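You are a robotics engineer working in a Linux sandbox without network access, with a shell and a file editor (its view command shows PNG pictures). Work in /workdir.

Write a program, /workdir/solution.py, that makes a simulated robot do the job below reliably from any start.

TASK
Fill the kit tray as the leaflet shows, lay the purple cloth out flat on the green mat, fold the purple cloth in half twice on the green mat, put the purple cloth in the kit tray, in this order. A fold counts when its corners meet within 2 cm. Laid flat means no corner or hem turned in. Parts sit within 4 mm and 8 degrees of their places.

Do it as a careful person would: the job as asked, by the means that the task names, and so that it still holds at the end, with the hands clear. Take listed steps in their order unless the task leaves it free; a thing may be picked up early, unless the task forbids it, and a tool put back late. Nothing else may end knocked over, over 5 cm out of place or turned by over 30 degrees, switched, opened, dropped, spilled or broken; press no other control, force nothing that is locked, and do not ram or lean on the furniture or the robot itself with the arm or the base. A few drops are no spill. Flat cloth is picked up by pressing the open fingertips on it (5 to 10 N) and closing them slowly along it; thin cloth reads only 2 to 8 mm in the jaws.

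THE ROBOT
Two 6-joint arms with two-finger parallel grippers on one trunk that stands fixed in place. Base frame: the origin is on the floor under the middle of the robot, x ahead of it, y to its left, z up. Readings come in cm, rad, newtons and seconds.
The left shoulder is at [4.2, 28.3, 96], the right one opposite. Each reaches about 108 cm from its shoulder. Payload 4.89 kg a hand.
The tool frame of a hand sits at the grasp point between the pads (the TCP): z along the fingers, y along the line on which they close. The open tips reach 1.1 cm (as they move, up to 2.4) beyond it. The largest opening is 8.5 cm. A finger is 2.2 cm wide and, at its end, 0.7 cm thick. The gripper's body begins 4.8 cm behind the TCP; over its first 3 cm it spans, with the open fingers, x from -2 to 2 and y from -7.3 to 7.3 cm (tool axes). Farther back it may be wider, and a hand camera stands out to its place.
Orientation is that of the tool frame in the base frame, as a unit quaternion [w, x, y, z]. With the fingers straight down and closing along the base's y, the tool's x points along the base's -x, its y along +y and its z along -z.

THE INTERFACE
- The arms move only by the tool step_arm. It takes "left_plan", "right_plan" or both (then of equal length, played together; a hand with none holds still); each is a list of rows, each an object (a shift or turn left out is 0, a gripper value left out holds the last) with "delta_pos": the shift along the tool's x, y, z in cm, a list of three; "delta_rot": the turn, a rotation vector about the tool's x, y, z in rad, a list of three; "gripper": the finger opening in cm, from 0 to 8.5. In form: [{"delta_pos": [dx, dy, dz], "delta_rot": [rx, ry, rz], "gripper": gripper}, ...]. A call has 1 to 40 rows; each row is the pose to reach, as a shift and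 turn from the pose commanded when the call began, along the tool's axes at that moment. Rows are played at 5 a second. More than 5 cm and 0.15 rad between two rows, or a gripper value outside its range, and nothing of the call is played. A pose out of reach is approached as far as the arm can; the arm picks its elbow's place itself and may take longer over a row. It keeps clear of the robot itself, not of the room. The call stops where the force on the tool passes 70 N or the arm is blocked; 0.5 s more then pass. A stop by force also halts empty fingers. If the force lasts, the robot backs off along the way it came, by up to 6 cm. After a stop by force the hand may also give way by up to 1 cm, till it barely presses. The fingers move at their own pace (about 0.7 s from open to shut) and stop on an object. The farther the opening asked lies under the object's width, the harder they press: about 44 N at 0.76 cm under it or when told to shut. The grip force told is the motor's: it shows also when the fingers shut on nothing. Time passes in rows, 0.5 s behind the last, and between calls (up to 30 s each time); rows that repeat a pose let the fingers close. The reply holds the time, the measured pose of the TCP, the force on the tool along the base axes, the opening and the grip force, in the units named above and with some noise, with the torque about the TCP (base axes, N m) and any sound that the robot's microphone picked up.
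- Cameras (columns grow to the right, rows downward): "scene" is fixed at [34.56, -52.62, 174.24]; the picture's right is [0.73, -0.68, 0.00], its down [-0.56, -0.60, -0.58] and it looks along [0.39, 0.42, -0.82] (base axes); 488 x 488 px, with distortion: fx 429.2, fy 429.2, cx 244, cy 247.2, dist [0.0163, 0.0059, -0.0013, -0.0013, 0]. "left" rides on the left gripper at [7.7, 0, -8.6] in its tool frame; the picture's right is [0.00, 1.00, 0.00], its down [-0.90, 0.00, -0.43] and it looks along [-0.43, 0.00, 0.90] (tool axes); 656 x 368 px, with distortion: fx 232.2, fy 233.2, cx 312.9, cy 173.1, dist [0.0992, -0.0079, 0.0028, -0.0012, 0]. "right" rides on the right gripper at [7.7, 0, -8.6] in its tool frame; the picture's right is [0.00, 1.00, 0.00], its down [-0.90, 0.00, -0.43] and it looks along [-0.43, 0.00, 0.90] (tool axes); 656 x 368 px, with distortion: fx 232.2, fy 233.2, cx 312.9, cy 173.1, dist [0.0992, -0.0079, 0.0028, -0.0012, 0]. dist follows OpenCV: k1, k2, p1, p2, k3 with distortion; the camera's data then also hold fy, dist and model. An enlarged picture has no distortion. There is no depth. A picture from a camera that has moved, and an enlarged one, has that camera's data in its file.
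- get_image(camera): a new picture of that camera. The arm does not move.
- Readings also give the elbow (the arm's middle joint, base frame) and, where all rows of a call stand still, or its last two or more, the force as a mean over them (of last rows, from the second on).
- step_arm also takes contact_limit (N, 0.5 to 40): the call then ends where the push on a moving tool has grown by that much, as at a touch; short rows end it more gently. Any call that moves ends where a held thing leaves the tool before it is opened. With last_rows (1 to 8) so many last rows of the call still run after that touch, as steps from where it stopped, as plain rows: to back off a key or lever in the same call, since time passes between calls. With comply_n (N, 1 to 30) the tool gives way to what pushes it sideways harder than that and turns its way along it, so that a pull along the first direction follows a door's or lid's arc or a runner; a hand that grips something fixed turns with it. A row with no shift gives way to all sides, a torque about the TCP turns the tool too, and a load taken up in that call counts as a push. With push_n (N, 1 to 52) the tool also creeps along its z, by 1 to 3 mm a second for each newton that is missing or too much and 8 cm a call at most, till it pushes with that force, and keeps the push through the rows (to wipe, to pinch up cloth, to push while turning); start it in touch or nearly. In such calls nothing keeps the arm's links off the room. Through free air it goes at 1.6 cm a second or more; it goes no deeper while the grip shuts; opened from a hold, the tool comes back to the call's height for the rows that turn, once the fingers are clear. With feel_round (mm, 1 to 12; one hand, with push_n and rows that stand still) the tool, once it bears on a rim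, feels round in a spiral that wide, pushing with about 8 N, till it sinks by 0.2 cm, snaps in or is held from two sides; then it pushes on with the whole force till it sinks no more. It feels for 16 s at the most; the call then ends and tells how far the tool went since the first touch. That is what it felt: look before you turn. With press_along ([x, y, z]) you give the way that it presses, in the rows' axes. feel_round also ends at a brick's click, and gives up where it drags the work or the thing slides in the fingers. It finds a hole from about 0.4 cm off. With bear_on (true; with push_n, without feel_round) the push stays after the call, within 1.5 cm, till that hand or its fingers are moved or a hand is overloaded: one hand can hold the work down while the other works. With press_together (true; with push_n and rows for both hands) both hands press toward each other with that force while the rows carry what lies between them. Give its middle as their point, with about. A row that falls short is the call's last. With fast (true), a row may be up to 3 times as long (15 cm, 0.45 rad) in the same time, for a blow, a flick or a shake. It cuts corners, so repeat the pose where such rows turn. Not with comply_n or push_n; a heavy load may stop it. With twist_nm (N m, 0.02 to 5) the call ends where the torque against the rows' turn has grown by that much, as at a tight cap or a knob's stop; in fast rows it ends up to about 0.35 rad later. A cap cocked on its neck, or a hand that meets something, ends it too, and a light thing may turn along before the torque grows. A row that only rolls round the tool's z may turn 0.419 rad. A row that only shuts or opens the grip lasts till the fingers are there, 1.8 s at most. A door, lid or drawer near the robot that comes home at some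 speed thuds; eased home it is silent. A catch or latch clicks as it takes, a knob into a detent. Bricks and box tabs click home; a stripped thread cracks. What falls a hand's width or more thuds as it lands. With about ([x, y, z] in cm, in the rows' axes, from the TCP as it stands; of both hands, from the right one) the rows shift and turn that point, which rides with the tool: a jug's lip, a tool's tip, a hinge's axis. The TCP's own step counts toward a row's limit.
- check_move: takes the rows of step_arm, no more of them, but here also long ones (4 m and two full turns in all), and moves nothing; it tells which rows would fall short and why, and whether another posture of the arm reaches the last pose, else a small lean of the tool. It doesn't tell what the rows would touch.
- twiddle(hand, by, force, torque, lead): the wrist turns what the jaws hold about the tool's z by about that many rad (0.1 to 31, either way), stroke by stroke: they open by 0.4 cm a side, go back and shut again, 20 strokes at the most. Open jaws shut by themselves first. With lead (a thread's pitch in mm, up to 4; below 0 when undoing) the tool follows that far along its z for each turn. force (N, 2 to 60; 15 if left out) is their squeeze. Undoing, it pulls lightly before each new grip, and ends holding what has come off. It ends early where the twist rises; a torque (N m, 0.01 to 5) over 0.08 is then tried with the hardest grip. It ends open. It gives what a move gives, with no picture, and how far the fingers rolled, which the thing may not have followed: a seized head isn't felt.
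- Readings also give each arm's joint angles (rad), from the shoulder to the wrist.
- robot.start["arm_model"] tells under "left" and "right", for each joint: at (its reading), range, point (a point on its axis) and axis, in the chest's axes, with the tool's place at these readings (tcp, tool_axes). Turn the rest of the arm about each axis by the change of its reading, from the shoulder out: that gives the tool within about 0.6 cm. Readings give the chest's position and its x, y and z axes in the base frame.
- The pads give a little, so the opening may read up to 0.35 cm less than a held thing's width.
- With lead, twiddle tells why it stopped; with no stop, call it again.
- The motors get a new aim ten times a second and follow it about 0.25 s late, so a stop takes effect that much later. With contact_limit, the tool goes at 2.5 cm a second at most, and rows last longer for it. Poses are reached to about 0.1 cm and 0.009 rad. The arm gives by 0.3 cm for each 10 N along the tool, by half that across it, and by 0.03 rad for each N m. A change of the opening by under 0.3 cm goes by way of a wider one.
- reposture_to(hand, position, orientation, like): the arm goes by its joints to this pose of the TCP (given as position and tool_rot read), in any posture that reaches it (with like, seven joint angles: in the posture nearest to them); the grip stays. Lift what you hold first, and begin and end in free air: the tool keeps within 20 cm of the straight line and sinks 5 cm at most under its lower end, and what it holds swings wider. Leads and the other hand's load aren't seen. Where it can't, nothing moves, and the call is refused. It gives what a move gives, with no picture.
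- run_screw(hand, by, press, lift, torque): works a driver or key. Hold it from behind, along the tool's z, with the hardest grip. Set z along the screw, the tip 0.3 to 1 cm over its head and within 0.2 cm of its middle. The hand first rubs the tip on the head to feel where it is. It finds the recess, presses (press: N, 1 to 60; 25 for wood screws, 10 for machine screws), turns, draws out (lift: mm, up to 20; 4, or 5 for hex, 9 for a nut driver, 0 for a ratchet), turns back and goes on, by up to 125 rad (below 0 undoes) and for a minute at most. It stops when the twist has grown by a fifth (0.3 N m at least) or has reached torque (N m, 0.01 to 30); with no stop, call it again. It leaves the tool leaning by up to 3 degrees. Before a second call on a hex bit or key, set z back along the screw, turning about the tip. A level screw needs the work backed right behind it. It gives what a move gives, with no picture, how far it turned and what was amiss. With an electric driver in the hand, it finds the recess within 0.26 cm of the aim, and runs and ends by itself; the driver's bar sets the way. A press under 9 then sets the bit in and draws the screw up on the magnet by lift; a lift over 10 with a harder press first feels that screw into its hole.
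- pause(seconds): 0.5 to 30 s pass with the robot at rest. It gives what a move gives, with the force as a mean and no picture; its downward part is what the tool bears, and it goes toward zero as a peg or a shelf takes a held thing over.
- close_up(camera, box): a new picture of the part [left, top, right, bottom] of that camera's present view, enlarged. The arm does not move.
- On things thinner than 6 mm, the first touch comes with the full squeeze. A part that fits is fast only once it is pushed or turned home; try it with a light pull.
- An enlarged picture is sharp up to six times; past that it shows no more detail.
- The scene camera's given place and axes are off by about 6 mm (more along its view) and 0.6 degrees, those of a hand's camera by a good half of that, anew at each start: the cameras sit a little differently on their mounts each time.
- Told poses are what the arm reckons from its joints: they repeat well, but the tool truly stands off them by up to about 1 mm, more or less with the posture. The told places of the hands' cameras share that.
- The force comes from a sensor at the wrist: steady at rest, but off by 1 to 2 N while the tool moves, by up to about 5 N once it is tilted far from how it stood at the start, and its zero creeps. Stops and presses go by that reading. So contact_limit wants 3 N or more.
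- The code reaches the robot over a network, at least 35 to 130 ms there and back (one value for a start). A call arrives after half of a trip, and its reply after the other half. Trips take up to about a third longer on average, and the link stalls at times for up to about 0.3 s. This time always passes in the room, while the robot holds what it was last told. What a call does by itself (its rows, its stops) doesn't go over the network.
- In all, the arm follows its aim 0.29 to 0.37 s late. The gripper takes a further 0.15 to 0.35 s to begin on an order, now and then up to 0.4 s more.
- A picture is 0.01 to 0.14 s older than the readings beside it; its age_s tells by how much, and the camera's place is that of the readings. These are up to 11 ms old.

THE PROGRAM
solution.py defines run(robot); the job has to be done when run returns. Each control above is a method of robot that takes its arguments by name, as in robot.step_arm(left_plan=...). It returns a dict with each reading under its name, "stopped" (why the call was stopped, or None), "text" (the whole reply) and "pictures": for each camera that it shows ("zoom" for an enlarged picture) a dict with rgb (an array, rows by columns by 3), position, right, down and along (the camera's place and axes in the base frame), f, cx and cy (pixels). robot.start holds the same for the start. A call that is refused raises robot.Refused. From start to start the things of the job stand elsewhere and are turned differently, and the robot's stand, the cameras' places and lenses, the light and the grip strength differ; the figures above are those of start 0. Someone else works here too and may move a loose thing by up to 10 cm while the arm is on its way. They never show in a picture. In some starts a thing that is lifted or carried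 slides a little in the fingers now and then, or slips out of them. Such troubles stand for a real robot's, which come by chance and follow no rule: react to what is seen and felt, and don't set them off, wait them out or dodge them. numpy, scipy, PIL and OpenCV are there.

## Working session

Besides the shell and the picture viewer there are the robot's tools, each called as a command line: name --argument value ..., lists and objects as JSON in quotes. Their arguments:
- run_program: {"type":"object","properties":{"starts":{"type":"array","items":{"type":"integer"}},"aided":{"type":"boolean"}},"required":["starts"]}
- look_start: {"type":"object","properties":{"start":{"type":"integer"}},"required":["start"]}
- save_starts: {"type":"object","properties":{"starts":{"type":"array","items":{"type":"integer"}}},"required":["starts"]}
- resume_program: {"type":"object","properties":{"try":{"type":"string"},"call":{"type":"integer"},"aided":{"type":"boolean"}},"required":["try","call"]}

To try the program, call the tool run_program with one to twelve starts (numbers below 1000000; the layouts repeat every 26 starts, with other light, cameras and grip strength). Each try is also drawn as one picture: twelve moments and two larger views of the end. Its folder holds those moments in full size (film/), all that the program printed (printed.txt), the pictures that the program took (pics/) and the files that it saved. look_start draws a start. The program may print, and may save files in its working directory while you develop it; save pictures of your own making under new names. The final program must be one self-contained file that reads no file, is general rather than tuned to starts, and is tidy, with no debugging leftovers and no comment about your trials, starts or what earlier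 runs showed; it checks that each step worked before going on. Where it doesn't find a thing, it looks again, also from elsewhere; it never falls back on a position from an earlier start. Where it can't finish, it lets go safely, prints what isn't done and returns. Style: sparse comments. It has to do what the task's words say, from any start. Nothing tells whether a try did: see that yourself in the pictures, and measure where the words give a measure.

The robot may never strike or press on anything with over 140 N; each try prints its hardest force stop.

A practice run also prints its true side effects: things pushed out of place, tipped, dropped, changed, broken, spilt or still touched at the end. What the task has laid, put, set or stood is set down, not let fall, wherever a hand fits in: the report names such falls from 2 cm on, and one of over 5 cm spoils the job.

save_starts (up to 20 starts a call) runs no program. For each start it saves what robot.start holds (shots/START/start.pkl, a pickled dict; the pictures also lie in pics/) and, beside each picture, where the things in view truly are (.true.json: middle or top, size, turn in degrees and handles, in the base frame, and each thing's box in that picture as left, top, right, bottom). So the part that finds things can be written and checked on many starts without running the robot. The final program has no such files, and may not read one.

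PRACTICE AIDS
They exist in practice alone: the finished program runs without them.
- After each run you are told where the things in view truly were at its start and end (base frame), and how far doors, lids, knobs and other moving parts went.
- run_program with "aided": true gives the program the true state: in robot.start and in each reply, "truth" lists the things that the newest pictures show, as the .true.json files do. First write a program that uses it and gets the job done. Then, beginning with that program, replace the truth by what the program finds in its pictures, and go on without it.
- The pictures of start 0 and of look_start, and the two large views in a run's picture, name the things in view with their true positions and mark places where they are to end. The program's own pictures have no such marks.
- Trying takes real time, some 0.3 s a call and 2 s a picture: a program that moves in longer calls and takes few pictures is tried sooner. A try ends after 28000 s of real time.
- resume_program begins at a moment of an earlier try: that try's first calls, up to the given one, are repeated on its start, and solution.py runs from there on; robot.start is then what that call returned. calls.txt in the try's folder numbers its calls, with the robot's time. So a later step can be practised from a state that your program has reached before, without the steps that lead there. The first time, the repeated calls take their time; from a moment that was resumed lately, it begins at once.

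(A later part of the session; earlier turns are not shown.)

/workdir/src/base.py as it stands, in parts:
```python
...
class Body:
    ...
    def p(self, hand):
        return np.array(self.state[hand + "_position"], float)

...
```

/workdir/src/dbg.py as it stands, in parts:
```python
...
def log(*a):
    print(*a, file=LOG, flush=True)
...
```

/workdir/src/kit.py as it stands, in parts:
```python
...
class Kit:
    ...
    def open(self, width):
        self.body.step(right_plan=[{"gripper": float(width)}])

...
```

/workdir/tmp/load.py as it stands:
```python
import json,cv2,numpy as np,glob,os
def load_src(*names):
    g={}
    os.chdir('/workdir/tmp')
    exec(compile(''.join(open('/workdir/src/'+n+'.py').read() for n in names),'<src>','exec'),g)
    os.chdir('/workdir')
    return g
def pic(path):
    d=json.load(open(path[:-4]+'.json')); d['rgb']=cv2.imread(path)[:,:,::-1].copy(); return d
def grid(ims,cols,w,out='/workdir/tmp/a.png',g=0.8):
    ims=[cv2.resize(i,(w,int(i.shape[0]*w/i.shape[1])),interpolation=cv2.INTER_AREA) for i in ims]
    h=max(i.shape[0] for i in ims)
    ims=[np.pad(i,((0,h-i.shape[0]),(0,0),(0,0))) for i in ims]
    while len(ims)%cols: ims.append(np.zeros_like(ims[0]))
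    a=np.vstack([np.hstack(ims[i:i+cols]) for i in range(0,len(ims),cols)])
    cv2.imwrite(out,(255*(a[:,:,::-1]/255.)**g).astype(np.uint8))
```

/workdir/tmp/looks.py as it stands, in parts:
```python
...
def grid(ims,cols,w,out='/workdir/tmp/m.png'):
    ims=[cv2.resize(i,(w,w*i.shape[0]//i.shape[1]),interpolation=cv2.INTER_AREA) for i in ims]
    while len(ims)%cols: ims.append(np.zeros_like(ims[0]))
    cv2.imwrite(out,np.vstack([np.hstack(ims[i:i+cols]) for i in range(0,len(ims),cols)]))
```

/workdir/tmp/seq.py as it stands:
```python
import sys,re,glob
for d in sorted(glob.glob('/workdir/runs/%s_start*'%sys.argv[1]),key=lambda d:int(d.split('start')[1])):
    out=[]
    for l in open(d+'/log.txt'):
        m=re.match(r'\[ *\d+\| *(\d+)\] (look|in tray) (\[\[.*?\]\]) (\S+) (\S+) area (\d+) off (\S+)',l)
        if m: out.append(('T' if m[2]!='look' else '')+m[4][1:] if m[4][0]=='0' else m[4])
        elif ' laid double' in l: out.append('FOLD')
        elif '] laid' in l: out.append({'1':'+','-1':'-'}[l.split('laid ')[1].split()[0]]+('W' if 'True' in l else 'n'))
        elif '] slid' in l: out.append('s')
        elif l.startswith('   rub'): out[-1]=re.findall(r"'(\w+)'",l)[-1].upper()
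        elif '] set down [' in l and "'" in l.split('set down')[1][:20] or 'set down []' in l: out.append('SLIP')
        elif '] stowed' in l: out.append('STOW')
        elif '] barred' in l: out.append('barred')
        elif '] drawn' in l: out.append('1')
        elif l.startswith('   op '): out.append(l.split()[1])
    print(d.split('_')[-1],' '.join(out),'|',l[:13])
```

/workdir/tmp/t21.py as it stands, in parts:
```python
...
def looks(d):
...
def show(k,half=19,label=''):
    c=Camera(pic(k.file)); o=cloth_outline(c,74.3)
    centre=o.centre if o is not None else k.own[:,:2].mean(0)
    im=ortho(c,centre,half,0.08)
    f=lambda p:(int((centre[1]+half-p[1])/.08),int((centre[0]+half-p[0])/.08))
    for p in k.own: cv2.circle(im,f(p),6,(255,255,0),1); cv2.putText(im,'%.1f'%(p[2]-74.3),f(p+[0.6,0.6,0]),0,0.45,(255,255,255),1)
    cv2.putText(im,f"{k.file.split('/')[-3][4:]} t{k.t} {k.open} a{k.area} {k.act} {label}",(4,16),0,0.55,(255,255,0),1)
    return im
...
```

run_program --starts '[27,28,29,30,32,35,37,39,41,42,44,47]' --aided true

```text
start 27: the program ran to its end; ended at 1151 s after 567 calls; force stops 0; side effects: none; picture: runs/058_start27/film.png
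truly, at the start (base frame, cm): kit tray middle [84.0, -22.9, 75.9], turned 103.0 degrees; foam block middle [75.9, -53.7, 76.1], turned -15.0 degrees; blue spray bottle middle [70.4, -43.9, 78.8], turned 166.0 degrees; green refill bottle middle [101.5, -51.1, 78.1], turned -144.0 degrees; yellow swab tube middle [84.5, -68.3, 77.6], turned 148.0 degrees; red lens brush middle [84.6, -73.8, 77.9], turned 101.0 degrees; purple cloth middle [80.1, 20.7, 76.0], its own corners [[74.2, 27.6, 74.7], [78.9, 19.8, 74.1], [74.9, 18.1, 74.6], [88.0, 29.6, 74.1]], 24% lying open; green mat top [81.5, -3.5, 74.2], turned -90.0 degrees; kit tray top [87.0, -22.3, 74.5], turned 103.0 degrees
truly, at the end (base frame, cm): kit tray middle [80.2, -49.2, 75.7], turned 103.0 degrees; foam block middle [69.6, -51.5, 76.5], turned 103.0 degrees; blue spray bottle middle [71.3, -58.9, 80.8], turned 91.0 degrees; green refill bottle middle [70.1, -53.5, 80.1], turned 142.0 degrees; yellow swab tube middle [69.0, -48.5, 79.6], turned -67.0 degrees; red lens brush middle [68.0, -43.8, 79.9], turned -134.0 degrees; purple cloth middle [85.7, -1.4, 74.7], its own corners [[91.5, 5.1, 74.3], [98.3, -12.8, 75.4], [70.3, -13.7, 74.3], [72.1, 4.6, 74.3]], 70% lying open; green mat top [81.5, -3.5, 74.2], turned -90.0 degrees; kit tray top [83.1, -48.5, 74.3], turned 103.0 degrees
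Stopped: the purple cloth is not folded and in the tray.
1150.6 3085
Not done: lay the cloth flat, fold it twice and put it in the tray; put the tray back and look it over.

start 28: the program ran to its end; ended at 1225 s after 613 calls; force stops 0; side effects: none; picture: runs/058_start28/film.png
truly, at the start (base frame, cm): kit tray middle [82.8, -11.1, 75.9], turned 114.0 degrees; foam block middle [89.3, -39.9, 76.1], turned -180.0 degrees; blue spray bottle middle [64.7, -46.7, 78.8], turned -10.0 degrees; green refill bottle middle [84.7, -47.3, 78.1], turned 45.0 degrees; yellow swab tube middle [72.6, -38.9, 77.6], turned 111.0 degrees; red lens brush middle [71.8, -51.4, 77.9], turned 143.0 degrees; purple cloth middle [85.3, 40.8, 76.1], its own corners [[79.4, 48.3, 74.1], [83.7, 41.5, 74.1], [80.3, 36.9, 74.1], [96.7, 46.6, 74.1]], 28% lying open; green mat top [81.5, 11.5, 74.2], turned -90.0 degrees; kit tray top [85.5, -9.9, 74.5], turned 114.0 degrees
truly, at the end (base frame, cm): kit tray middle [81.2, -37.4, 75.7], turned 112.0 degrees; foam block middle [71.1, -41.4, 76.5], turned 113.0 degrees; blue spray bottle middle [74.2, -48.4, 80.8], turned -73.0 degrees; green refill bottle middle [72.0, -43.4, 80.1], turned -18.0 degrees; yellow swab tube middle [69.9, -38.6, 79.6], turned -140.0 degrees; red lens brush middle [68.1, -34.3, 79.9], turned -97.0 degrees; purple cloth middle [67.4, 10.9, 72.7], its own corners [[79.0, 26.0, 75.3], [81.5, -2.1, 75.2], [61.3, -4.2, 65.7], [61.4, 22.5, 65.4]], 65% lying open; green mat top [81.5, 11.5, 74.2], turned -90.0 degrees; kit tray top [84.0, -36.3, 74.3], turned 112.0 degrees
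Stopped: the purple cloth is not folded and in the tray.
1225.2 3048
Not done: lay the cloth flat, fold it twice and put it in the tray; put the tray back and look it over.

start 29: the program ran to its end; ended at 1052 s after 566 calls; force stops 0; side effects: none; picture: runs/058_start29/film.png
truly, at the start (base frame, cm): kit tray middle [78.3, -19.9, 75.9], turned -177.0 degrees; foam block middle [84.3, -50.6, 76.1], turned -13.0 degrees; blue spray bottle middle [83.4, -61.7, 78.8], turned 119.0 degrees; green refill bottle middle [66.2, -38.6, 78.1], turned -152.0 degrees; yellow swab tube middle [65.2, -49.9, 77.6], turned -24.0 degrees; red lens brush middle [65.6, -54.4, 77.9], turned 0.0 degrees; purple cloth middle [85.3, 29.1, 76.4], its own corners [[80.3, 36.3, 74.8], [83.4, 28.4, 74.1], [78.7, 25.5, 74.1], [93.6, 36.0, 74.1]], 22% lying open; green mat top [81.5, 1.5, 74.2], turned -90.0 degrees; kit tray top [78.1, -16.9, 74.5], turned -177.0 degrees
truly, at the end (base frame, cm): kit tray middle [78.3, -20.0, 75.9], turned -176.0 degrees; foam block middle [79.1, -30.9, 76.5], turned -176.0 degrees; blue spray bottle middle [86.6, -30.4, 80.9], turned 137.0 degrees; green refill bottle middle [81.3, -30.8, 80.2], turned -150.0 degrees; yellow swab tube middle [76.1, -31.2, 79.6], turned -12.0 degrees; red lens brush middle [71.3, -31.5, 80.0], turned 59.0 degrees; purple cloth middle [78.3, -15.4, 75.1], its own corners [[72.0, -23.2, 75.9], [72.6, -21.6, 78.1], [72.6, -23.0, 75.0], [72.3, -21.1, 74.8]], 26% lying open; green mat top [81.5, 1.5, 74.2], turned -90.0 degrees; kit tray top [78.1, -17.0, 74.5], turned -176.0 degrees
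1052.2 2368
Not done: the purple cloth no longer lies folded in the tray.

start 30: the program ran to its end; ended at 1213 s after 638 calls; force stops 0; side effects: none; picture: runs/058_start30/film.png
truly, at the start (base frame, cm): kit tray middle [80.1, -14.8, 75.9], turned 177.0 degrees; foam block middle [77.0, -37.9, 76.1], turned 173.0 degrees; blue spray bottle middle [95.4, -39.1, 78.8], turned -38.0 degrees; green refill bottle middle [81.2, -46.7, 78.1], turned -132.0 degrees; yellow swab tube middle [90.1, -48.1, 77.6], turned -105.0 degrees; red lens brush middle [77.9, -61.6, 77.9], turned -10.0 degrees; purple cloth middle [83.8, 37.0, 76.1], its own corners [[77.3, 44.8, 74.9], [81.2, 37.3, 74.2], [80.7, 23.9, 74.4], [93.5, 45.4, 74.1]], 33% lying open; green mat top [81.5, 6.5, 74.2], turned -90.0 degrees; kit tray top [80.2, -11.8, 74.5], turned 177.0 degrees
truly, at the end (base frame, cm): kit tray middle [75.3, -40.1, 75.7], turned 178.0 degrees; foam block middle [74.8, -51.0, 76.5], turned 177.0 degrees; blue spray bottle middle [82.4, -51.3, 80.8], turned -41.0 degrees; green refill bottle middle [77.0, -51.1, 80.1], turned -131.0 degrees; yellow swab tube middle [71.9, -50.9, 79.6], turned -104.0 degrees; red lens brush middle [67.1, -50.7, 79.9], turned 75.0 degrees; purple cloth middle [76.2, 6.8, 75.0], its own corners [[86.4, 22.6, 74.6], [90.3, -4.9, 74.3], [62.5, -7.7, 74.3], [63.9, 18.8, 74.3]], 79% lying open; green mat top [81.5, 6.5, 74.2], turned -90.0 degrees; kit tray top [75.4, -37.1, 74.3], turned 178.0 degrees
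Stopped: the purple cloth is not folded and in the tray.
1213.3 3009
Not done: lay the cloth flat, fold it twice and put it in the tray; put the tray back and look it over.

start 32: the program ran to its end; ended at 1301 s after 672 calls; force stops 0; side effects: none; picture: runs/058_start32/film.png
truly, at the start (base frame, cm): kit tray middle [81.6, -23.1, 75.8], turned 176.0 degrees; foam block middle [87.8, -43.1, 76.1], turned 3.0 degrees; blue spray bottle middle [79.2, -61.3, 78.8], turned -107.0 degrees; green refill bottle middle [69.6, -61.9, 78.1], turned -154.0 degrees; yellow swab tube middle [96.4, -51.5, 77.6], turned 51.0 degrees; red lens brush middle [70.1, -43.1, 77.9], turned 143.0 degrees; purple cloth middle [89.6, 30.1, 75.9], its own corners [[83.3, 38.3, 74.5], [86.3, 30.3, 74.2], [91.4, 15.2, 74.3], [96.9, 39.3, 74.1]], 35% lying open; green mat top [81.5, 1.5, 74.2], turned -90.0 degrees; kit tray top [81.8, -20.1, 74.5], turned 176.0 degrees
truly, at the end (base frame, cm): kit tray middle [81.5, -23.1, 75.8], turned 176.0 degrees; foam block middle [80.7, -34.0, 76.5], turned 176.0 degrees; blue spray bottle middle [88.2, -34.6, 80.9], turned -97.0 degrees; green refill bottle middle [82.8, -34.2, 80.2], turned -140.0 degrees; yellow swab tube middle [77.6, -33.8, 79.6], turned 51.0 degrees; red lens brush middle [72.8, -33.5, 80.0], turned 141.0 degrees; purple cloth middle [81.7, -20.1, 75.0], its own corners [[75.1, -27.0, 75.2], [75.2, -25.7, 74.8], [73.4, -26.1, 75.9], [73.7, -25.9, 76.0]], 26% lying open; green mat top [81.5, 1.5, 74.2], turned -90.0 degrees; kit tray top [81.7, -20.1, 74.5], turned 176.0 degrees
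1301.1 3008
Done.

start 35: the program ran to its end; ended at 838 s after 462 calls; force stops 0; side effects: none; picture: runs/058_start35/film.png
truly, at the start (base frame, cm): kit tray middle [86.0, -27.0, 75.9], turned 146.0 degrees; foam block middle [108.1, -55.8, 76.1], turned -23.0 degrees; blue spray bottle middle [86.4, -73.0, 78.8], turned -39.0 degrees; green refill bottle middle [88.2, -66.2, 78.1], turned -16.0 degrees; yellow swab tube middle [88.2, -49.9, 77.6], turned 122.0 degrees; red lens brush middle [79.5, -66.4, 77.9], turned 105.0 degrees; purple cloth middle [83.0, 25.0, 76.0], its own corners [[74.5, 29.1, 74.8], [81.5, 23.7, 74.1], [80.1, 18.2, 74.1], [87.7, 35.8, 74.1]], 25% lying open; green mat top [86.5, -3.5, 74.2], turned -90.0 degrees; kit tray top [87.7, -24.5, 74.5], turned 146.0 degrees
truly, at the end (base frame, cm): kit tray middle [86.0, -26.9, 75.9], turned 146.0 degrees; foam block middle [80.1, -35.9, 76.6], turned 146.0 degrees; blue spray bottle middle [86.3, -40.1, 80.9], turned -17.0 degrees; green refill bottle middle [81.8, -37.2, 80.2], turned -34.0 degrees; yellow swab tube middle [77.5, -34.2, 79.7], turned 92.0 degrees; red lens brush middle [73.5, -31.5, 80.1], turned 90.0 degrees; purple cloth middle [89.0, -25.5, 75.0], its own corners [[79.9, -26.9, 75.9], [78.7, -26.3, 74.7], [78.9, -26.7, 74.6], [80.0, -27.1, 75.9]], 27% lying open; green mat top [86.5, -3.5, 74.2], turned -90.0 degrees; kit tray top [87.7, -24.4, 74.5], turned 146.0 degrees
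837.9 1720
Done.

start 37: the program ran to its end; ended at 1196 s after 643 calls; force stops 0; side effects: none; picture: runs/058_start37/film.png
truly, at the start (base frame, cm): kit tray middle [82.8, -16.5, 75.9], turned -127.0 degrees; foam block middle [88.7, -40.3, 76.1], turned 12.0 degrees; blue spray bottle middle [79.5, -60.9, 78.8], turned -175.0 degrees; green refill bottle middle [91.4, -60.0, 78.1], turned 158.0 degrees; yellow swab tube middle [85.7, -54.0, 77.6], turned 23.0 degrees; red lens brush middle [65.1, -39.0, 77.9], turned -134.0 degrees; purple cloth middle [77.8, 31.9, 75.9], its own corners [[68.8, 36.8, 74.4], [76.3, 31.0, 74.1], [75.3, 25.2, 76.4], [84.7, 42.7, 74.1]], 27% lying open; green mat top [81.5, 6.5, 74.2], turned -90.0 degrees; kit tray top [80.4, -14.7, 74.5], turned -127.0 degrees
truly, at the end (base frame, cm): kit tray middle [81.7, -42.7, 75.7], turned -127.0 degrees; foam block middle [90.3, -49.3, 76.5], turned -127.0 degrees; blue spray bottle middle [94.9, -43.3, 80.8], turned -107.0 degrees; green refill bottle middle [91.6, -47.6, 80.1], turned -137.0 degrees; yellow swab tube middle [88.5, -51.7, 79.6], turned 84.0 degrees; red lens brush middle [85.6, -55.6, 79.9], turned -84.0 degrees; purple cloth middle [72.8, 7.0, 74.9], its own corners [[67.8, 22.7, 74.3], [67.1, 17.7, 75.3], [67.1, -9.0, 74.3], [67.1, -5.9, 75.2]], 47% lying open; green mat top [81.5, 6.5, 74.2], turned -90.0 degrees; kit tray top [79.3, -40.9, 74.3], turned -127.0 degrees
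Stopped: the purple cloth is not folded and in the tray.
1196.5 2931
Not done: lay the cloth flat, fold it twice and put it in the tray; put the tray back and look it over.

start 39: the program ran to its end; ended at 1020 s after 530 calls; force stops 0; side effects: none; picture: runs/058_start39/film.png
truly, at the start (base frame, cm): kit tray middle [87.0, -13.3, 75.9], turned 0.0 degrees; foam block middle [79.3, -53.4, 76.1], turned -108.0 degrees; blue spray bottle middle [67.1, -36.4, 78.8], turned -63.0 degrees; green refill bottle middle [66.3, -46.9, 78.1], turned 156.0 degrees; yellow swab tube middle [79.3, -36.0, 77.6], turned 73.0 degrees; red lens brush middle [85.7, -37.6, 77.9], turned -118.0 degrees; purple cloth middle [85.3, 35.1, 76.2], its own corners [[77.1, 39.4, 74.6], [83.7, 33.2, 74.3], [80.7, 29.8, 74.1], [89.1, 44.2, 74.1]], 22% lying open; green mat top [81.5, 6.5, 74.2], turned -90.0 degrees; kit tray top [86.9, -16.3, 74.5], turned 0.0 degrees
truly, at the end (base frame, cm): kit tray middle [86.9, -13.3, 75.9], turned -1.0 degrees; foam block middle [87.0, -2.4, 76.7], turned 0.0 degrees; blue spray bottle middle [79.4, -2.3, 81.0], turned -70.0 degrees; green refill bottle middle [84.7, -2.3, 80.3], turned 161.0 degrees; yellow swab tube middle [89.9, -2.4, 79.8], turned 68.0 degrees; red lens brush middle [94.7, -2.4, 80.1], turned -123.0 degrees; purple cloth middle [86.7, -15.0, 75.0], its own corners [[81.0, -22.2, 74.8], [80.0, -22.1, 75.3], [79.9, -22.6, 75.2], [80.0, -22.2, 75.0]], 26% lying open; green mat top [81.5, 6.5, 74.2], turned -90.0 degrees; kit tray top [86.9, -16.3, 74.5], turned -1.0 degrees
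1020.0 2388
Done.

start 41: the program ran to its end; ended at 671 s after 377 calls; force stops 0; side effects: none; picture: runs/058_start41/film.png
truly, at the start (base frame, cm): kit tray middle [85.4, -10.5, 75.9], turned 139.0 degrees; foam block middle [76.7, -54.0, 76.1], turned 10.0 degrees; blue spray bottle middle [73.7, -44.2, 78.8], turned 12.0 degrees; green refill bottle middle [68.8, -34.2, 78.1], turned 68.0 degrees; yellow swab tube middle [90.9, -39.3, 77.6], turned -157.0 degrees; red lens brush middle [97.9, -51.9, 77.9], turned 10.0 degrees; purple cloth middle [78.4, 35.9, 76.2], its own corners [[72.9, 43.3, 74.1], [75.1, 36.5, 74.1], [73.7, 35.6, 78.9], [84.8, 45.6, 74.1]], 26% lying open; green mat top [81.5, 11.5, 74.2], turned -90.0 degrees; kit tray top [87.3, -8.3, 74.5], turned 139.0 degrees
truly, at the end (base frame, cm): kit tray middle [85.4, -10.5, 75.9], turned 139.0 degrees; foam block middle [78.1, -18.7, 76.6], turned 139.0 degrees; blue spray bottle middle [83.8, -23.7, 80.9], turned -27.0 degrees; green refill bottle middle [79.7, -20.1, 80.2], turned 20.0 degrees; yellow swab tube middle [75.9, -16.7, 79.7], turned 160.0 degrees; red lens brush middle [72.2, -13.6, 80.1], turned -27.0 degrees; purple cloth middle [88.7, -6.9, 75.0], its own corners [[78.6, -7.6, 74.8], [79.1, -7.8, 74.7], [79.2, -8.8, 74.7], [78.8, -7.3, 75.0]], 27% lying open; green mat top [81.5, 11.5, 74.2], turned -90.0 degrees; kit tray top [87.3, -8.2, 74.5], turned 139.0 degrees
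670.7 1486
Not done: the purple cloth no longer lies folded in the tray.

start 42: the program ran to its end; ended at 666 s after 360 calls; force stops 0; side effects: none; picture: runs/058_start42/film.png
truly, at the start (base frame, cm): kit tray middle [77.8, -11.9, 75.8], turned -173.0 degrees; foam block middle [97.5, -27.1, 76.1], turned -101.0 degrees; blue spray bottle middle [79.5, -44.0, 78.8], turned 18.0 degrees; green refill bottle middle [85.3, -53.9, 78.1], turned 29.0 degrees; yellow swab tube middle [88.0, -35.9, 77.6], turned -130.0 degrees; red lens brush middle [70.7, -44.5, 77.9], turned 89.0 degrees; purple cloth middle [84.4, 37.3, 75.9], its own corners [[78.1, 44.4, 74.9], [82.4, 36.8, 74.3], [79.3, 33.0, 75.5], [90.1, 45.9, 74.1]], 24% lying open; green mat top [81.5, 11.5, 74.2], turned -90.0 degrees; kit tray top [77.4, -8.9, 74.5], turned -173.0 degrees
truly, at the end (base frame, cm): kit tray middle [77.8, -11.9, 75.9], turned -174.0 degrees; foam block middle [78.9, -22.8, 76.5], turned -174.0 degrees; blue spray bottle middle [86.5, -22.0, 80.9], turned 28.0 degrees; green refill bottle middle [81.0, -22.6, 80.2], turned 44.0 degrees; yellow swab tube middle [75.9, -23.2, 79.6], turned -128.0 degrees; red lens brush middle [71.1, -23.7, 80.0], turned 98.0 degrees; purple cloth middle [77.5, -9.1, 75.0], its own corners [[71.9, -16.8, 74.6], [71.3, -16.7, 74.9], [71.2, -16.6, 74.8], [71.1, -16.6, 74.6]], 26% lying open; green mat top [81.5, 11.5, 74.2], turned -90.0 degrees; kit tray top [77.5, -8.9, 74.5], turned -174.0 degrees
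666.1 1555
Done.

start 44: the program ran to its end; ended at 833 s after 467 calls; force stops 0; side effects: none; picture: runs/058_start44/film.png
truly, at the start (base frame, cm): kit tray middle [81.1, -12.2, 75.8], turned -115.0 degrees; foam block middle [78.7, -38.7, 76.1], turned 2.0 degrees; blue spray bottle middle [82.7, -46.5, 78.8], turned 166.0 degrees; green refill bottle middle [65.0, -37.5, 78.1], turned 78.0 degrees; yellow swab tube middle [98.9, -45.9, 77.6], turned 74.0 degrees; red lens brush middle [68.0, -51.1, 77.9], turned -179.0 degrees; purple cloth middle [79.8, 41.8, 76.1], its own corners [[73.4, 47.3, 75.0], [79.8, 42.2, 74.3], [74.2, 39.2, 75.8], [85.7, 51.2, 74.1]], 24% lying open; green mat top [81.5, 11.5, 74.2], turned -90.0 degrees; kit tray top [78.4, -10.9, 74.5], turned -115.0 degrees
truly, at the end (base frame, cm): kit tray middle [81.1, -12.0, 75.8], turned -115.0 degrees; foam block middle [90.9, -16.6, 76.6], turned -115.0 degrees; blue spray bottle middle [94.2, -9.8, 81.0], turned -126.0 degrees; green refill bottle middle [91.8, -14.7, 80.3], turned 139.0 degrees; yellow swab tube middle [89.6, -19.3, 79.7], turned 141.0 degrees; red lens brush middle [87.5, -23.7, 80.0], turned -106.0 degrees; purple cloth middle [78.3, -10.9, 74.9], its own corners [[75.4, -1.0, 75.1], [75.7, -1.5, 75.8], [75.7, -1.7, 75.9], [74.9, -1.9, 74.8]], 27% lying open; green mat top [81.5, 11.5, 74.2], turned -90.0 degrees; kit tray top [78.4, -10.7, 74.5], turned -115.0 degrees
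832.7 1842
Done.

start 47: the program ran to its end; ended at 961 s after 561 calls; force stops 0; side effects: none; picture: runs/058_start47/film.png
truly, at the start (base frame, cm): kit tray middle [81.1, -4.6, 75.9], turned 93.0 degrees; foam block middle [88.3, -26.5, 76.1], turned -15.0 degrees; blue spray bottle middle [65.6, -37.9, 78.8], turned 38.0 degrees; green refill bottle middle [93.7, -41.5, 78.1], turned 169.0 degrees; yellow swab tube middle [69.7, -48.7, 77.6], turned -112.0 degrees; red lens brush middle [88.5, -45.0, 77.9], turned -136.0 degrees; purple cloth middle [81.4, 46.7, 76.0], its own corners [[71.6, 50.9, 75.5], [77.4, 46.9, 74.1], [81.8, 34.8, 74.1], [88.6, 56.3, 74.1]], 29% lying open; green mat top [81.5, 16.5, 74.2], turned -90.0 degrees; kit tray top [84.1, -4.5, 74.5], turned 93.0 degrees
truly, at the end (base frame, cm): kit tray middle [81.1, -4.6, 75.9], turned 94.0 degrees; foam block middle [70.3, -5.4, 76.6], turned 94.0 degrees; blue spray bottle middle [70.8, -13.1, 80.9], turned 127.0 degrees; green refill bottle middle [70.4, -7.7, 80.3], turned -97.0 degrees; yellow swab tube middle [70.1, -2.5, 79.8], turned -13.0 degrees; red lens brush middle [69.8, 2.4, 80.2], turned -41.0 degrees; purple cloth middle [85.8, -4.3, 75.0], its own corners [[77.5, 1.5, 75.4], [79.2, 1.1, 77.3], [77.9, 1.3, 74.7], [78.0, 1.8, 75.3]], 26% lying open; green mat top [81.5, 16.5, 74.2], turned -90.0 degrees; kit tray top [84.1, -4.4, 74.5], turned 94.0 degrees
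960.7 2075
Done.
```

```bash
cd /workdir; python3 tmp/seq.py 058; cat > tmp/fs.py <<'E'
import sys,re,glob,numpy as np
def pairs(c):
    d=np.linalg.norm(c[:,None]-c,axis=-1)
    return min(max(d[0,1],d[2,3]),max(d[0,2],d[1,3]),max(d[0,3],d[1,2])), d.max()
for d in sorted(glob.glob('/workdir/runs/%s_start*'%sys.argv[1]),key=lambda d:int(d.split('start')[1])):
    last=''; print(d.split('_')[-1])
    for l in open(d+'/log.txt'):
        m=re.match(r'\[ *\d+\| *(\d+)\] (look|in tray|edge|turned) (\[\[.*?\]\]) (\S+) (\S+) area (\d+) off (\S+) sides (\[.*?\]) flaws (\[.*?\])',l)
        if m:
            c=np.array(eval(m[3])); k=last or ('tray' if m[2]=='in tray' else '')
            if k:
                i=0 if k=='fold1' else 1
                print(f"   t{m[1]} {k:6} 3d {pairs(c)[i]:.1f} xy {pairs(c[:,:2])[i]:.1f} off {m[7]} sides {m[8]} top {m[5]}")
            last=''
        elif ' laid double' in l: last='fold1'
        elif ' laid over' in l: last='fold2'
        elif 'stow offset' in l or 'no clamp' in l or 'too close' in l or 'set down [\'' in l or 'set down []' in l: print('     ',l.strip()[:140])
E
python3 tmp/fs.py 058
```

```text
start27
   t442 fold1  3d 0.6 xy 0.6 off 0.26 sides [29.7, 14.92, 29.93, 14.92] top 75.6
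   t507 fold2  3d 2.1 xy 1.7 off 0.66 sides [14.61, 14.99, 15.2, 15.52] top 76.0
      stow offset -2.0
   t559 tray   3d 1.7 xy 1.5 off 0.32 sides [15.81, 15.55, 15.32, 15.07] top 76.0
      [ 2016|  805] set down ['left'] | STOP row 3 (right hand): touch | l p[71.6, 8.8, 108.5] F[0.3, 0.5, -0.6] o0.24 g18.6 | r p[71.6, -16.0, 10
      [ 2462|  977] set down ['right']  | l p[66.1, 9.6, 79.6] F[0.5, 0.6, -0.1] o0.0 g3.5 | r p[66.1, -16.5, 79.5] F[0.0, 0.2, -0.4] o0.24 g19.8
start28
   t889 fold1  3d 1.6 xy 1.6 off 0.6 sides [15.03, 29.78, 14.82, 29.88] top 75.8
   t953 fold2  3d 1.7 xy 0.8 off 0.87 sides [15.22, 14.78, 15.63, 14.62] top 76.1
      [ 2311| 1003] set down ['left', 'right'] | STOP row 10 (left hand): the arm was blocked (arm near the other arm) | l p[82.5, 24.4, 89.4] F[1
start29
      [ 1064|  487] set down ['right'] | STOP row 4 (right hand): touch | l p[71.5, 11.6, 108.5] F[-0.3, 0.6, 1.2] o0.0 g19.1 | r p[71.6, -8.6, 10
   t878 fold1  3d 2.3 xy 2.3 off 0.66 sides [15.14, 29.63, 14.75, 29.88] top 75.5
   t952 fold2  3d 15.4 xy 15.4 off 0.9 sides [14.63, 15.16, 14.64, 14.85] top 77.4
      stow offset -2.0
   t1013 tray   3d 3.4 xy 2.1 off 0.3 sides [15.55, 14.97, 15.12, 14.91] top 77.9
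   t1046 tray   3d 3.4 xy 2.1 off 0.3 sides [15.68, 15.01, 15.16, 15.02] top 78.1
start30
   t426 fold1  3d 0.8 xy 0.8 off 0.48 sides [14.52, 29.9, 15.13, 29.5] top 75.4
   t490 fold2  3d 1.4 xy 0.5 off 0.19 sides [15.15, 15.01, 14.73, 14.49] top 76.1
      stow offset 0.0
   t545 tray   3d 1.5 xy 1.4 off 0.28 sides [15.26, 15.73, 15.01, 15.17] top 76.0
   t806 fold1  3d 1.1 xy 0.6 off 0.43 sides [29.84, 14.85, 29.66, 14.92] top 75.6
   t873 fold2  3d 4.0 xy 3.8 off 0.73 sides [14.67, 15.09, 14.97, 15.4] top 76.5
      stow offset 0.0
   t930 tray   3d 3.3 xy 3.3 off 0.48 sides [15.53, 16.08, 15.06, 14.87] top 76.5
start32
   t459 fold1  3d 0.5 xy 0.4 off 0.25 sides [29.62, 14.99, 29.9, 14.92] top 75.5
   t526 fold2  3d 1.5 xy 1.4 off 0.99 sides [15.27, 15.2, 14.46, 15.59] top 76.1
   t759 fold1  3d 0.6 xy 0.6 off 0.41 sides [14.97, 29.47, 14.82, 29.9] top 75.5
   t824 fold2  3d 1.7 xy 1.3 off 0.75 sides [15.21, 15.31, 15.78, 14.43] top 76.3
   t1142 fold1  3d 1.3 xy 1.2 off 0.51 sides [29.68, 14.83, 29.86, 14.98] top 75.6
   t1209 fold2  3d 1.9 xy 1.6 off 0.43 sides [15.08, 15.17, 15.08, 15.01] top 76.5
      stow offset 0.0
   t1266 tray   3d 2.1 xy 1.9 off 0.35 sides [15.22, 15.53, 15.07, 15.34] top 76.0
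   t1296 tray   3d 2.1 xy 1.9 off 0.43 sides [15.33, 15.51, 15.05, 15.42] top 76.2
start35
   t679 fold1  3d 0.8 xy 0.8 off 0.34 sides [29.78, 15.16, 29.95, 14.89] top 75.3
   t745 fold2  3d 2.5 xy 1.6 off 0.33 sides [15.13, 15.04, 14.85, 14.47] top 76.6
      stow offset 0.0
   t802 tray   3d 1.9 xy 1.4 off 0.35 sides [15.09, 15.28, 14.89, 15.15] top 76.5
   t833 tray   3d 1.9 xy 1.5 off 0.38 sides [15.2, 15.33, 15.01, 15.21] top 76.6
start37
   t527 fold1  3d 0.7 xy 0.6 off 0.25 sides [14.8, 29.51, 14.81, 29.95] top 75.6
   t592 fold2  3d 2.3 xy 2.3 off 1.04 sides [15.08, 15.28, 16.48, 14.69] top 76.1
   t1056 fold1  3d 2.0 xy 1.9 off 0.8 sides [30.52, 14.88, 29.75, 14.61] top 76.1
start39
   t842 fold1  3d 1.0 xy 1.0 off 0.36 sides [30.05, 14.85, 29.75, 14.87] top 75.7
   t906 fold2  3d 1.9 xy 1.9 off 0.39 sides [14.71, 15.06, 15.06, 14.86] top 76.3
      stow offset -2.0
   t961 tray   3d 1.3 xy 1.2 off 0.15 sides [15.46, 14.99, 15.5, 15.14] top 76.0
   t1013 tray   3d 1.2 xy 1.2 off 0.24 sides [15.49, 15.09, 15.55, 15.22] top 76.2
start41
      [  465|  307] set down []  | l p[78.4, 38.5, 78.1] F[0.2, -0.1, -0.2] o0.0 g32.9 | r p[55.9, -38.0, 104.0] F[0.9, -0.3, -0.2] o8.52 g0.1
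   t515 fold1  3d 0.5 xy 0.5 off 0.26 sides [29.66, 15.02, 29.82, 14.77] top 75.4
   t580 fold2  3d 2.8 xy 1.6 off 0.2 sides [15.03, 14.87, 14.92, 14.79] top 76.6
      stow offset -2.0
   t632 tray   3d 1.7 xy 1.6 off 0.62 sides [15.53, 15.49, 15.01, 15.39] top 76.2
   t664 tray   3d 1.6 xy 1.6 off 0.64 sides [15.75, 15.51, 14.99, 15.42] top 76.2
start42
   t510 fold1  3d 1.1 xy 1.1 off 0.51 sides [30.08, 14.96, 30.02, 14.86] top 75.5
   t576 fold2  3d 1.4 xy 0.9 off 0.38 sides [14.78, 15.19, 14.87, 14.95] top 76.1
      stow offset 0.0
   t631 tray   3d 0.9 xy 0.9 off 0.19 sides [15.35, 14.76, 15.55, 15.16] top 76.2
   t661 tray   3d 0.8 xy 0.8 off 0.28 sides [15.43, 14.85, 15.59, 15.17] top 76.3
start44
   t677 fold1  3d 0.8 xy 0.8 off 0.31 sides [14.95, 29.81, 15.08, 29.89] top 75.7
   t742 fold2  3d 10.3 xy 10.2 off 0.77 sides [15.31, 15.07, 15.11, 15.0] top 76.7
      stow offset 0.0
   t797 tray   3d 1.3 xy 1.0 off 0.26 sides [15.25, 15.04, 15.15, 15.48] top 76.3
   t827 tray   3d 1.4 xy 1.0 off 0.23 sides [15.35, 15.09, 15.15, 15.56] top 76.5
start47
   t802 fold1  3d 1.3 xy 0.8 off 0.4 sides [14.99, 29.91, 14.78, 29.74] top 75.7
   t870 fold2  3d 3.2 xy 2.2 off 0.43 sides [14.58, 15.12, 14.94, 15.07] top 76.9
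      stow offset -2.0
   t924 tray   3d 2.9 xy 1.7 off 0.37 sides [14.74, 15.3, 15.07, 15.19] top 77.1
   t955 tray   3d 2.9 xy 1.7 off 0.37 sides [14.85, 15.27, 15.05, 15.23] top 77.3Traceback (most recent call last):
  File "/workdir/tmp/seq.py", line 8, in <module>
    elif '] laid' in l: out.append({'1':'+','-1':'-'}[l.split('laid ')[1].split()[0]]+('W' if 'True' in l else 'n'))
                                   ~~~~~~~~~~~~~~~~~~^^^^^^^^^^^^^^^^^^^^^^^^^^^^^^^^
KeyError: 'over'
```

```bash
cd /workdir; sed -i "s/        elif ' laid double' in l: out.append('FOLD')/        elif ' laid double' in l: out.append('FOLD')\n        elif ' laid over' in l: out.append('FOLD2')/" tmp/seq.py; python3 tmp/seq.py 058; cat > tmp/t28.py <<'E'
import sys; sys.path.insert(0,'/workdir/tmp')
from t21 import *
ims=[]
for d in sorted(glob.glob('runs/%s_start*'%sys.argv[1]),key=lambda d:int(d.split('start')[1])):
    L=looks(d)
    for a,b in zip(L,L[1:]):
        if a.act==sys.argv[2]:
            ims.append(show(b,int(sys.argv[3])))
print(len(ims))
grid(ims[:20],5,310,'/workdir/tmp/m.png',0.7)
E
python3 tmp/t28.py 058 FOLD2 11
```

```text
start27 .24 .37 -n .41 +W .65 s .98 FOLD .49 s s FOLD2 .27 s STOW T.27 .27 .41 +n .39 -W .39 .34 +n .65 -n .55 SLIP .47 .4 -n .33 +n .71 SLIP .42 .36 +n .51 -n .4 +n | [ 3066| 1139]
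start28 .28 .26 -n .23 .39 +n .5 -W .72 +n .74 -n .52 +n .85 s NEAR .84 s .96 IRON IRON .96 -W .94 s NEAR .87 s .97 IRON .97 +W .62 s .92 s NEAR .86 s .98 FOLD .5 s s FOLD2 .27 .25 SLIP .24 .3 -n .21 +n .36 +n .6 +W | [ 3029| 1215]
start29 .22 .36 -n .3 +n .46 -n .43 SLIP .42 .33 +W .72 s .8 -n .52 +n .91 s NEAR .86 s .95 IRON IRON .95 -W .96 s NEAR .86 s .97 IRON .97 FOLD .51 s s FOLD2 .25 s STOW T.26 T.26 | [ 2366| 1048]
start30 .33 .41 +W .56 s .96 FOLD .52 s s FOLD2 .26 s STOW T.26 .26 .4 -n .37 +W .59 s .59 -W .82 s NEAR .82 s .96 FOLD .51 s s FOLD2 .27 s STOW T.27 .27 .41 -W .61 +W .71 s .99 s NEAR .86 s .98 IRON .98 -W | [ 2993| 1203]
start32 .35 .53 +W .65 s .98 FOLD .5 s s FOLD2 .27 .37 +n .7 -W .91 s NEAR .83 s .98 IRON .98 FOLD .5 s s FOLD2 .26 .28 .39 +n .84 -W .8 s NEAR .81 s .95 IRON IRON .95 +W .69 s .97 FOLD .49 s s FOLD2 .25 s STOW T.27 T.26 | [ 3005| 1298]
start35 barred .25 .42 +n .79 s NEAR .71 s .82 s .81 +W .64 s .79 s .78 s NEAR .87 s .99 s .98 IRON .98 s .98 FOLD .51 s s FOLD2 .27 s STOW T.27 T.27 | [ 1718|  835]
start37 .27 .41 +n .68 -W .76 -W .82 s NEAR .83 s .97 IRON .96 FOLD .49 s s FOLD2 .27 .27 .36 -n .23 +W .45 s .47 -W .67 +W .61 s .86 s NEAR .85 s .96 IRON IRON .97 -W .86 s NEAR .76 s .97 IRON .93 s NEAR .87 s .98 FOLD .51 .4 +W .41 -W .4 +W | [ 2914| 1186]
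start39 .22 .33 +n .5 -n .39 .34 -n .21 +n .37 -W .59 +n .74 -W .82 s NEAR .82 s .93 s NEAR .89 s .95 IRON IRON .95 +W .66 s .97 FOLD .5 s s FOLD2 .27 s STOW T.26 T.26 | [ 2385| 1015]
start41 .26 SLIP .42 .36 +n .73 +W .67 s .9 s NEAR .89 s .98 FOLD .49 s s FOLD2 .26 s STOW T.27 T.27 | [ 1483|  666]
start42 .24 .31 +n .52 -n .51 +n .79 -W .81 s NEAR .71 s .98 FOLD .51 s s FOLD2 .27 s STOW T.26 T.26 | [ 1552|  663]
start44 .24 .37 +n .33 -W .67 +n .9 s NEAR .86 s .98 IRON .98 IRON .98 -W .84 s NEAR .82 s .99 IRON .98 FOLD .51 s s FOLD2 .27 s STOW T.27 T.27 | [ 1839|  829]
start47 .29 .46 +n .64 -W .76 +W .59 s .89 s NEAR .85 s .93 s NEAR .85 s .93 IRON IRON .94 -W .83 s NEAR .82 s .91 s NEAR .87 s .93 +n .94 s NEAR .88 s .98 IRON .98 FOLD .51 s s FOLD2 .27 s STOW T.26 T.26 | [ 2073|  957]
15
```

View /workdir/tmp/m.png

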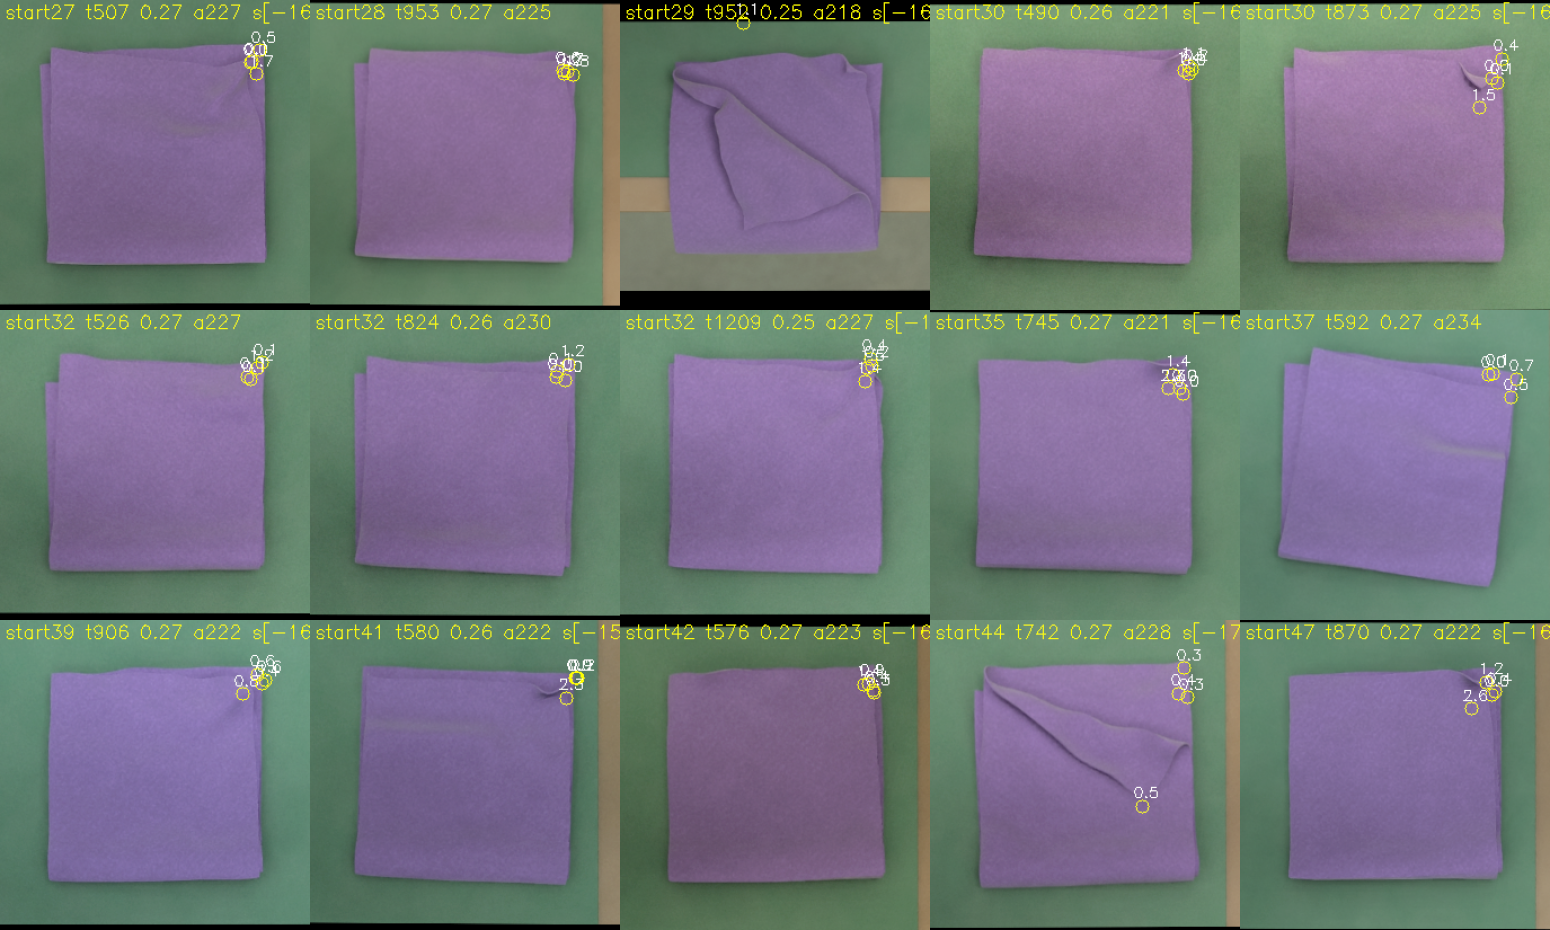

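```bash
cd /workdir; cat > tmp/f2.py <<'E'
import sys,re,glob,numpy as np
np.set_printoptions(precision=1,suppress=True,linewidth=200)
for d in sorted(glob.glob('/workdir/runs/%s_start*'%sys.argv[1]),key=lambda d:int(d.split('start')[1])):
    L=open(d+'/log.txt').read().splitlines()
    for i,l in enumerate(L):
        if '] laid over' in l:
            own=lambda s:np.array(eval(re.findall(r'\[\[[^\[\]]*\], \[[^\[\]]*\], \[[^\[\]]*\], \[[^\[\]]*\]\]',s)[0]))-[0,0,74.3]
            e=next(x for x in L[i::-1] if '] edge' in x); cl,top,after=L[i-2],L[i-1],L[i+1]
            near=np.argsort(own(cl)[:,0])[:2]; far=np.argsort(own(cl)[:,0])[2:]
            print(d.split('_')[-1],l[7:12],'open',re.findall(r' o([\d.]+)',cl),re.findall(r' o([\d.]+)',l),'tcp y',[eval(p)[1] for p in re.findall(r'p(\[.*?\])',cl)], top[14:].split('[[')[0],re.findall(r'\[\[.*?\]\]',top)[0])
            print('   edge',own(e)[near].ravel(),' clamp',own(cl)[near].ravel(),' top',own(top)[near].ravel()); print('   laid',own(l)[near].ravel(),' after',own(after)[near].ravel(),' far',own(after)[far].ravel())
E
python3 tmp/f2.py 058
```

```text
start27   494 open ['0.24', '0.32'] ['0.24', '0.36'] tcp y [6.7, -5.4] top 1.36  [[27.59, 88.09, 0.1], [27.37, 87.87, -0.16]]
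   edge [59.5 -7.5 -2.3 59.8 -7.  -3. ]  clamp [58.3 -7.   1.2 59.9 -7.   0.6]  top [72.8 -7.3 13.4 72.6 -7.2 11.9]
   laid [85.4 -7.4  3.9 85.1 -7.4  2.5]  after [88.7 -7.8  0.5 87.  -7.6  1.7]  far [87.8 -7.2  0.  87.9 -7.3  0.1]
start28   941 open ['0.24', '0.32'] ['0.24', '0.27'] tcp y [10.0, -2.1] top 1.32  [[27.66, 88.01, -0.03], [27.51, 87.87, -0.16]]
   edge [60.  -3.5 -2.1 60.  -3.4 -3. ]  clamp [59.8 -3.   0.4 60.2 -3.6  0.4]  top [72.6 -3.1 11.7 72.7 -3.7 11.3]
   laid [85.1 -3.3  2.  85.  -3.9  1.6]  after [87.4 -3.9  1.7 87.2 -4.3  1.8]  far [87.3 -3.7  0.2 87.5 -3.6  0.6]
start29   939 open ['0.29', '0.16'] ['0.29', '0.16'] tcp y [5.8, -6.2] top 1.36  [[27.3, 87.5, -0.11], [27.52, 87.73, -0.09]]
   edge [60.4 -5.8 -1.2 60.5 -7.  -3.2]  clamp [60.2 -5.3  0.1 60.2 -6.4 -3.2]  top [72.3 -4.9 11.1 67.4  3.6  3.7]
   laid [84.5 -4.7  1.1 74.9  2.3  1.1]  after [86.4 -4.3  2.  75.   2.4  1.1]  far [87.2 -6.8  0.  87.3 -6.9  0.7]
start30   478 open ['0.24', '0.41'] ['0.24', '0.41'] tcp y [6.3, -6.0] top 1.36  [[27.51, 87.81, 0.07], [27.49, 87.79, -0.01]]
   edge [59.6 -7.2 -2.2 59.6 -7.2 -3. ]  clamp [58.2 -6.9  1.2 59.6 -7.   0.5]  top [72.6 -6.8 13.3 72.4 -6.9 12.1]
   laid [85.1 -6.9  3.4 84.7 -7.   2.3]  after [87.8 -7.3  1.1 87.5 -7.   1.4]  far [87.3 -7.3  0.  87.6 -7.5  0.2]
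start30   860 open ['0.24', '0.32'] ['0.24', '0.32'] tcp y [6.4, -5.7] top 1.36  [[27.46, 87.75, 0.01], [27.25, 87.55, -0.21]]
   edge [58.5 -7.  -2.5 60.9 -6.3 -2.8]  clamp [57.6 -7.1  1.5 60.9 -5.8  0. ]  top [72.4 -7.2 14.1 72.  -6.  10.7]
   laid [85.1 -7.5  4.1 84.4 -6.2  1.1]  after [88.9 -7.9  0.4 85.4 -6.3  1.5]  far [87.2 -7.6  0.1 87.5 -7.2  0. ]
start32   513 open ['0.26', '0.26'] ['0.26', '0.26'] tcp y [6.8, -5.5] top 1.36  [[27.61, 88.0, -0.02], [27.3, 87.69, -0.08]]
   edge [59.  -7.4 -2.4 59.7 -7.  -3. ]  clamp [58.1 -7.2  1.3 58.3 -6.8  1.1]  top [72.6 -7.4 13.5 72.4 -7.  13.6]
   laid [84.8 -7.6  3.8 84.7 -7.2  3.8]  after [89.  -8.3  0.1 88.6 -8.   1.2]  far [87.8 -7.5  0.1 88.  -7.3  0. ]
start32   812 open ['0.19', '0.26'] ['0.19', '0.26'] tcp y [6.8, -5.2] top 1.36  [[27.5, 87.88, -0.17], [27.15, 87.54, -0.57]]
   edge [59.7 -7.3 -2.6 59.7 -7.1 -2.9]  clamp [58.1 -6.9  1.2 59.6 -7.   0.6]  top [72.4 -7.2 13.5 72.3 -7.3 12.1]
   laid [85.6 -7.7  3.5 85.4 -7.7  2.1]  after [88.3 -8.1  1.2 87.2 -7.9  1. ]  far [87.4 -7.2  0.  87.8 -7.3  0.1]
start32  1196 open ['0.26', '0.32'] ['0.26', '0.29'] tcp y [6.5, -5.6] top 1.36  [[27.51, 87.91, -0.22], [27.36, 87.75, -0.02]]
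   edge [59.4 -6.7 -2.9 60.6 -6.9 -1.6]  clamp [58.5 -5.5  1.  60.2 -6.1  0.5]  top [72.5 -5.5 13.1 72.5 -6.2 11.4]
   laid [84.5 -5.8  3.6 84.3 -6.4  1.9]  after [87.2 -7.   1.5 86.3 -6.8  1.4]  far [87.4 -7.3  0.2 87.9 -7.2  0.4]
start35   733 open ['0.25', '0.33'] ['0.25', '0.33'] tcp y [6.2, -5.8] top 1.16  [[27.62, 92.62, 0.22], [27.39, 92.39, 0.06]]
   edge [64.4 -7.1 -2.6 64.2 -6.6 -3.2]  clamp [62.7 -6.8  1.2 64.7 -6.3  0.4]  top [76.9 -7.1 13.4 76.9 -6.5 11.5]
   laid [88.8 -7.2  3.8 88.8 -6.6  1.9]  after [92.9 -7.7  1.4 91.9 -7.4  2.3]  far [91.5 -8.4  0.  91.9 -8.2  0. ]
start37   580 open ['0.2', '0.23'] ['0.2', '0.23'] tcp y [7.0, -5.0] top 1.36  [[27.67, 88.06, -0.27], [27.18, 87.57, -0.26]]
   edge [59.3 -7.3 -2.3 59.3 -6.9 -2.5]  clamp [58.9 -7.6  1.2 59.7 -6.9  0.6]  top [72.8 -7.9 12.6 72.3 -7.3 12. ]
   laid [85.3 -8.5  2.8 84.7 -7.9  2.2]  after [87.2 -9.2  0.7 85.9 -8.8  0.5]  far [87.6 -7.5  0.1 87.5 -7.2  0. ]
start39   894 open ['0.25', '0.29'] ['0.25', '0.25'] tcp y [6.1, -6.0] top 1.36  [[27.5, 87.89, -0.2], [27.44, 87.84, -0.25]]
   edge [58.3 -7.   0.  58.6 -6.1 -1.9]  clamp [58.7 -6.3  1.  60.3 -5.3  0.2]  top [72.5 -6.4 12.9 72.4 -5.4 11.4]
   laid [85.3 -6.4  3.1 84.9 -5.4  1.6]  after [88.1 -6.9  0.6 86.7 -5.8  0.8]  far [87.4 -7.2  0.4 87.7 -7.4  0.6]
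start41   568 open ['0.81', '0.92'] ['0.29', '0.4'] tcp y [10.1, -2.0] top 1.36  [[27.51, 87.9, 0.31], [27.15, 87.54, 0.43]]
   edge [59.7 -3.8 -2.7 59.7 -3.7 -2.9]  clamp [58.5 -3.8  1.3 59.5 -3.7 -0.1]  top [72.3 -4.2 13.2 72.1 -3.9 11.8]
   laid [83.7 -4.5  3.3 83.3 -4.2  2. ]  after [86.5 -4.7  0.9 85.1 -4.   2.3]  far [86.5 -4.8  0.2 86.5 -4.6  0. ]
start42   564 open ['1.1', '0.27'] ['0.34', '0.27'] tcp y [9.2, -3.0] top 1.28  [[27.64, 88.04, -0.07], [27.73, 88.12, -0.02]]
   edge [59.8 -3.5 -3.  59.7 -3.6 -2.1]  clamp [58.3 -3.2  0.9 58.4 -3.4  1. ]  top [72.8 -3.  13.4 72.9 -3.2 13.1]
   laid [85.2 -2.9  3.4 85.3 -3.1  3. ]  after [88.  -3.2  1.4 88.1 -3.5  0.9]  far [87.4 -3.9  0.3 87.6 -3.8  0.4]
start44   730 open ['0.32', '0.25'] ['0.32', '0.25'] tcp y [9.8, -2.4] top 1.32  [[27.48, 87.87, -0.29], [27.24, 87.64, -0.06]]
   edge [58.8 -3.7 -2.4 59.2 -3.2 -2.6]  clamp [58.  -3.6  1.3 58.5 -2.3  0.9]  top [72.5 -3.7 13.6 72.3 -2.5 13.3]
   laid [84.7 -4.   3.7 84.5 -2.7  3.4]  after [89.7 -3.8  0.3 79.9 -0.8  0.5]  far [87.6 -4.   0.3 87.9 -3.4  0.4]
start47   859 open ['0.25', '0.32'] ['0.25', '0.32'] tcp y [14.3, 2.3] top 1.24  [[27.54, 87.9, 0.13], [27.54, 87.9, -0.17]]
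   edge [59.4  1.5 -2.  60.5  1.7 -3.1]  clamp [58.2  1.6  1.2 60.4  1.9  0.2]  top [72.8  1.7 13.3 72.5  1.9 11.1]
   laid [85.2  1.7  3.4 85.   2.   1.3]  after [88.1  1.6  1.2 86.2  2.7  2.6]  far [87.2  1.2  0.  87.4  1.   0.4]
```

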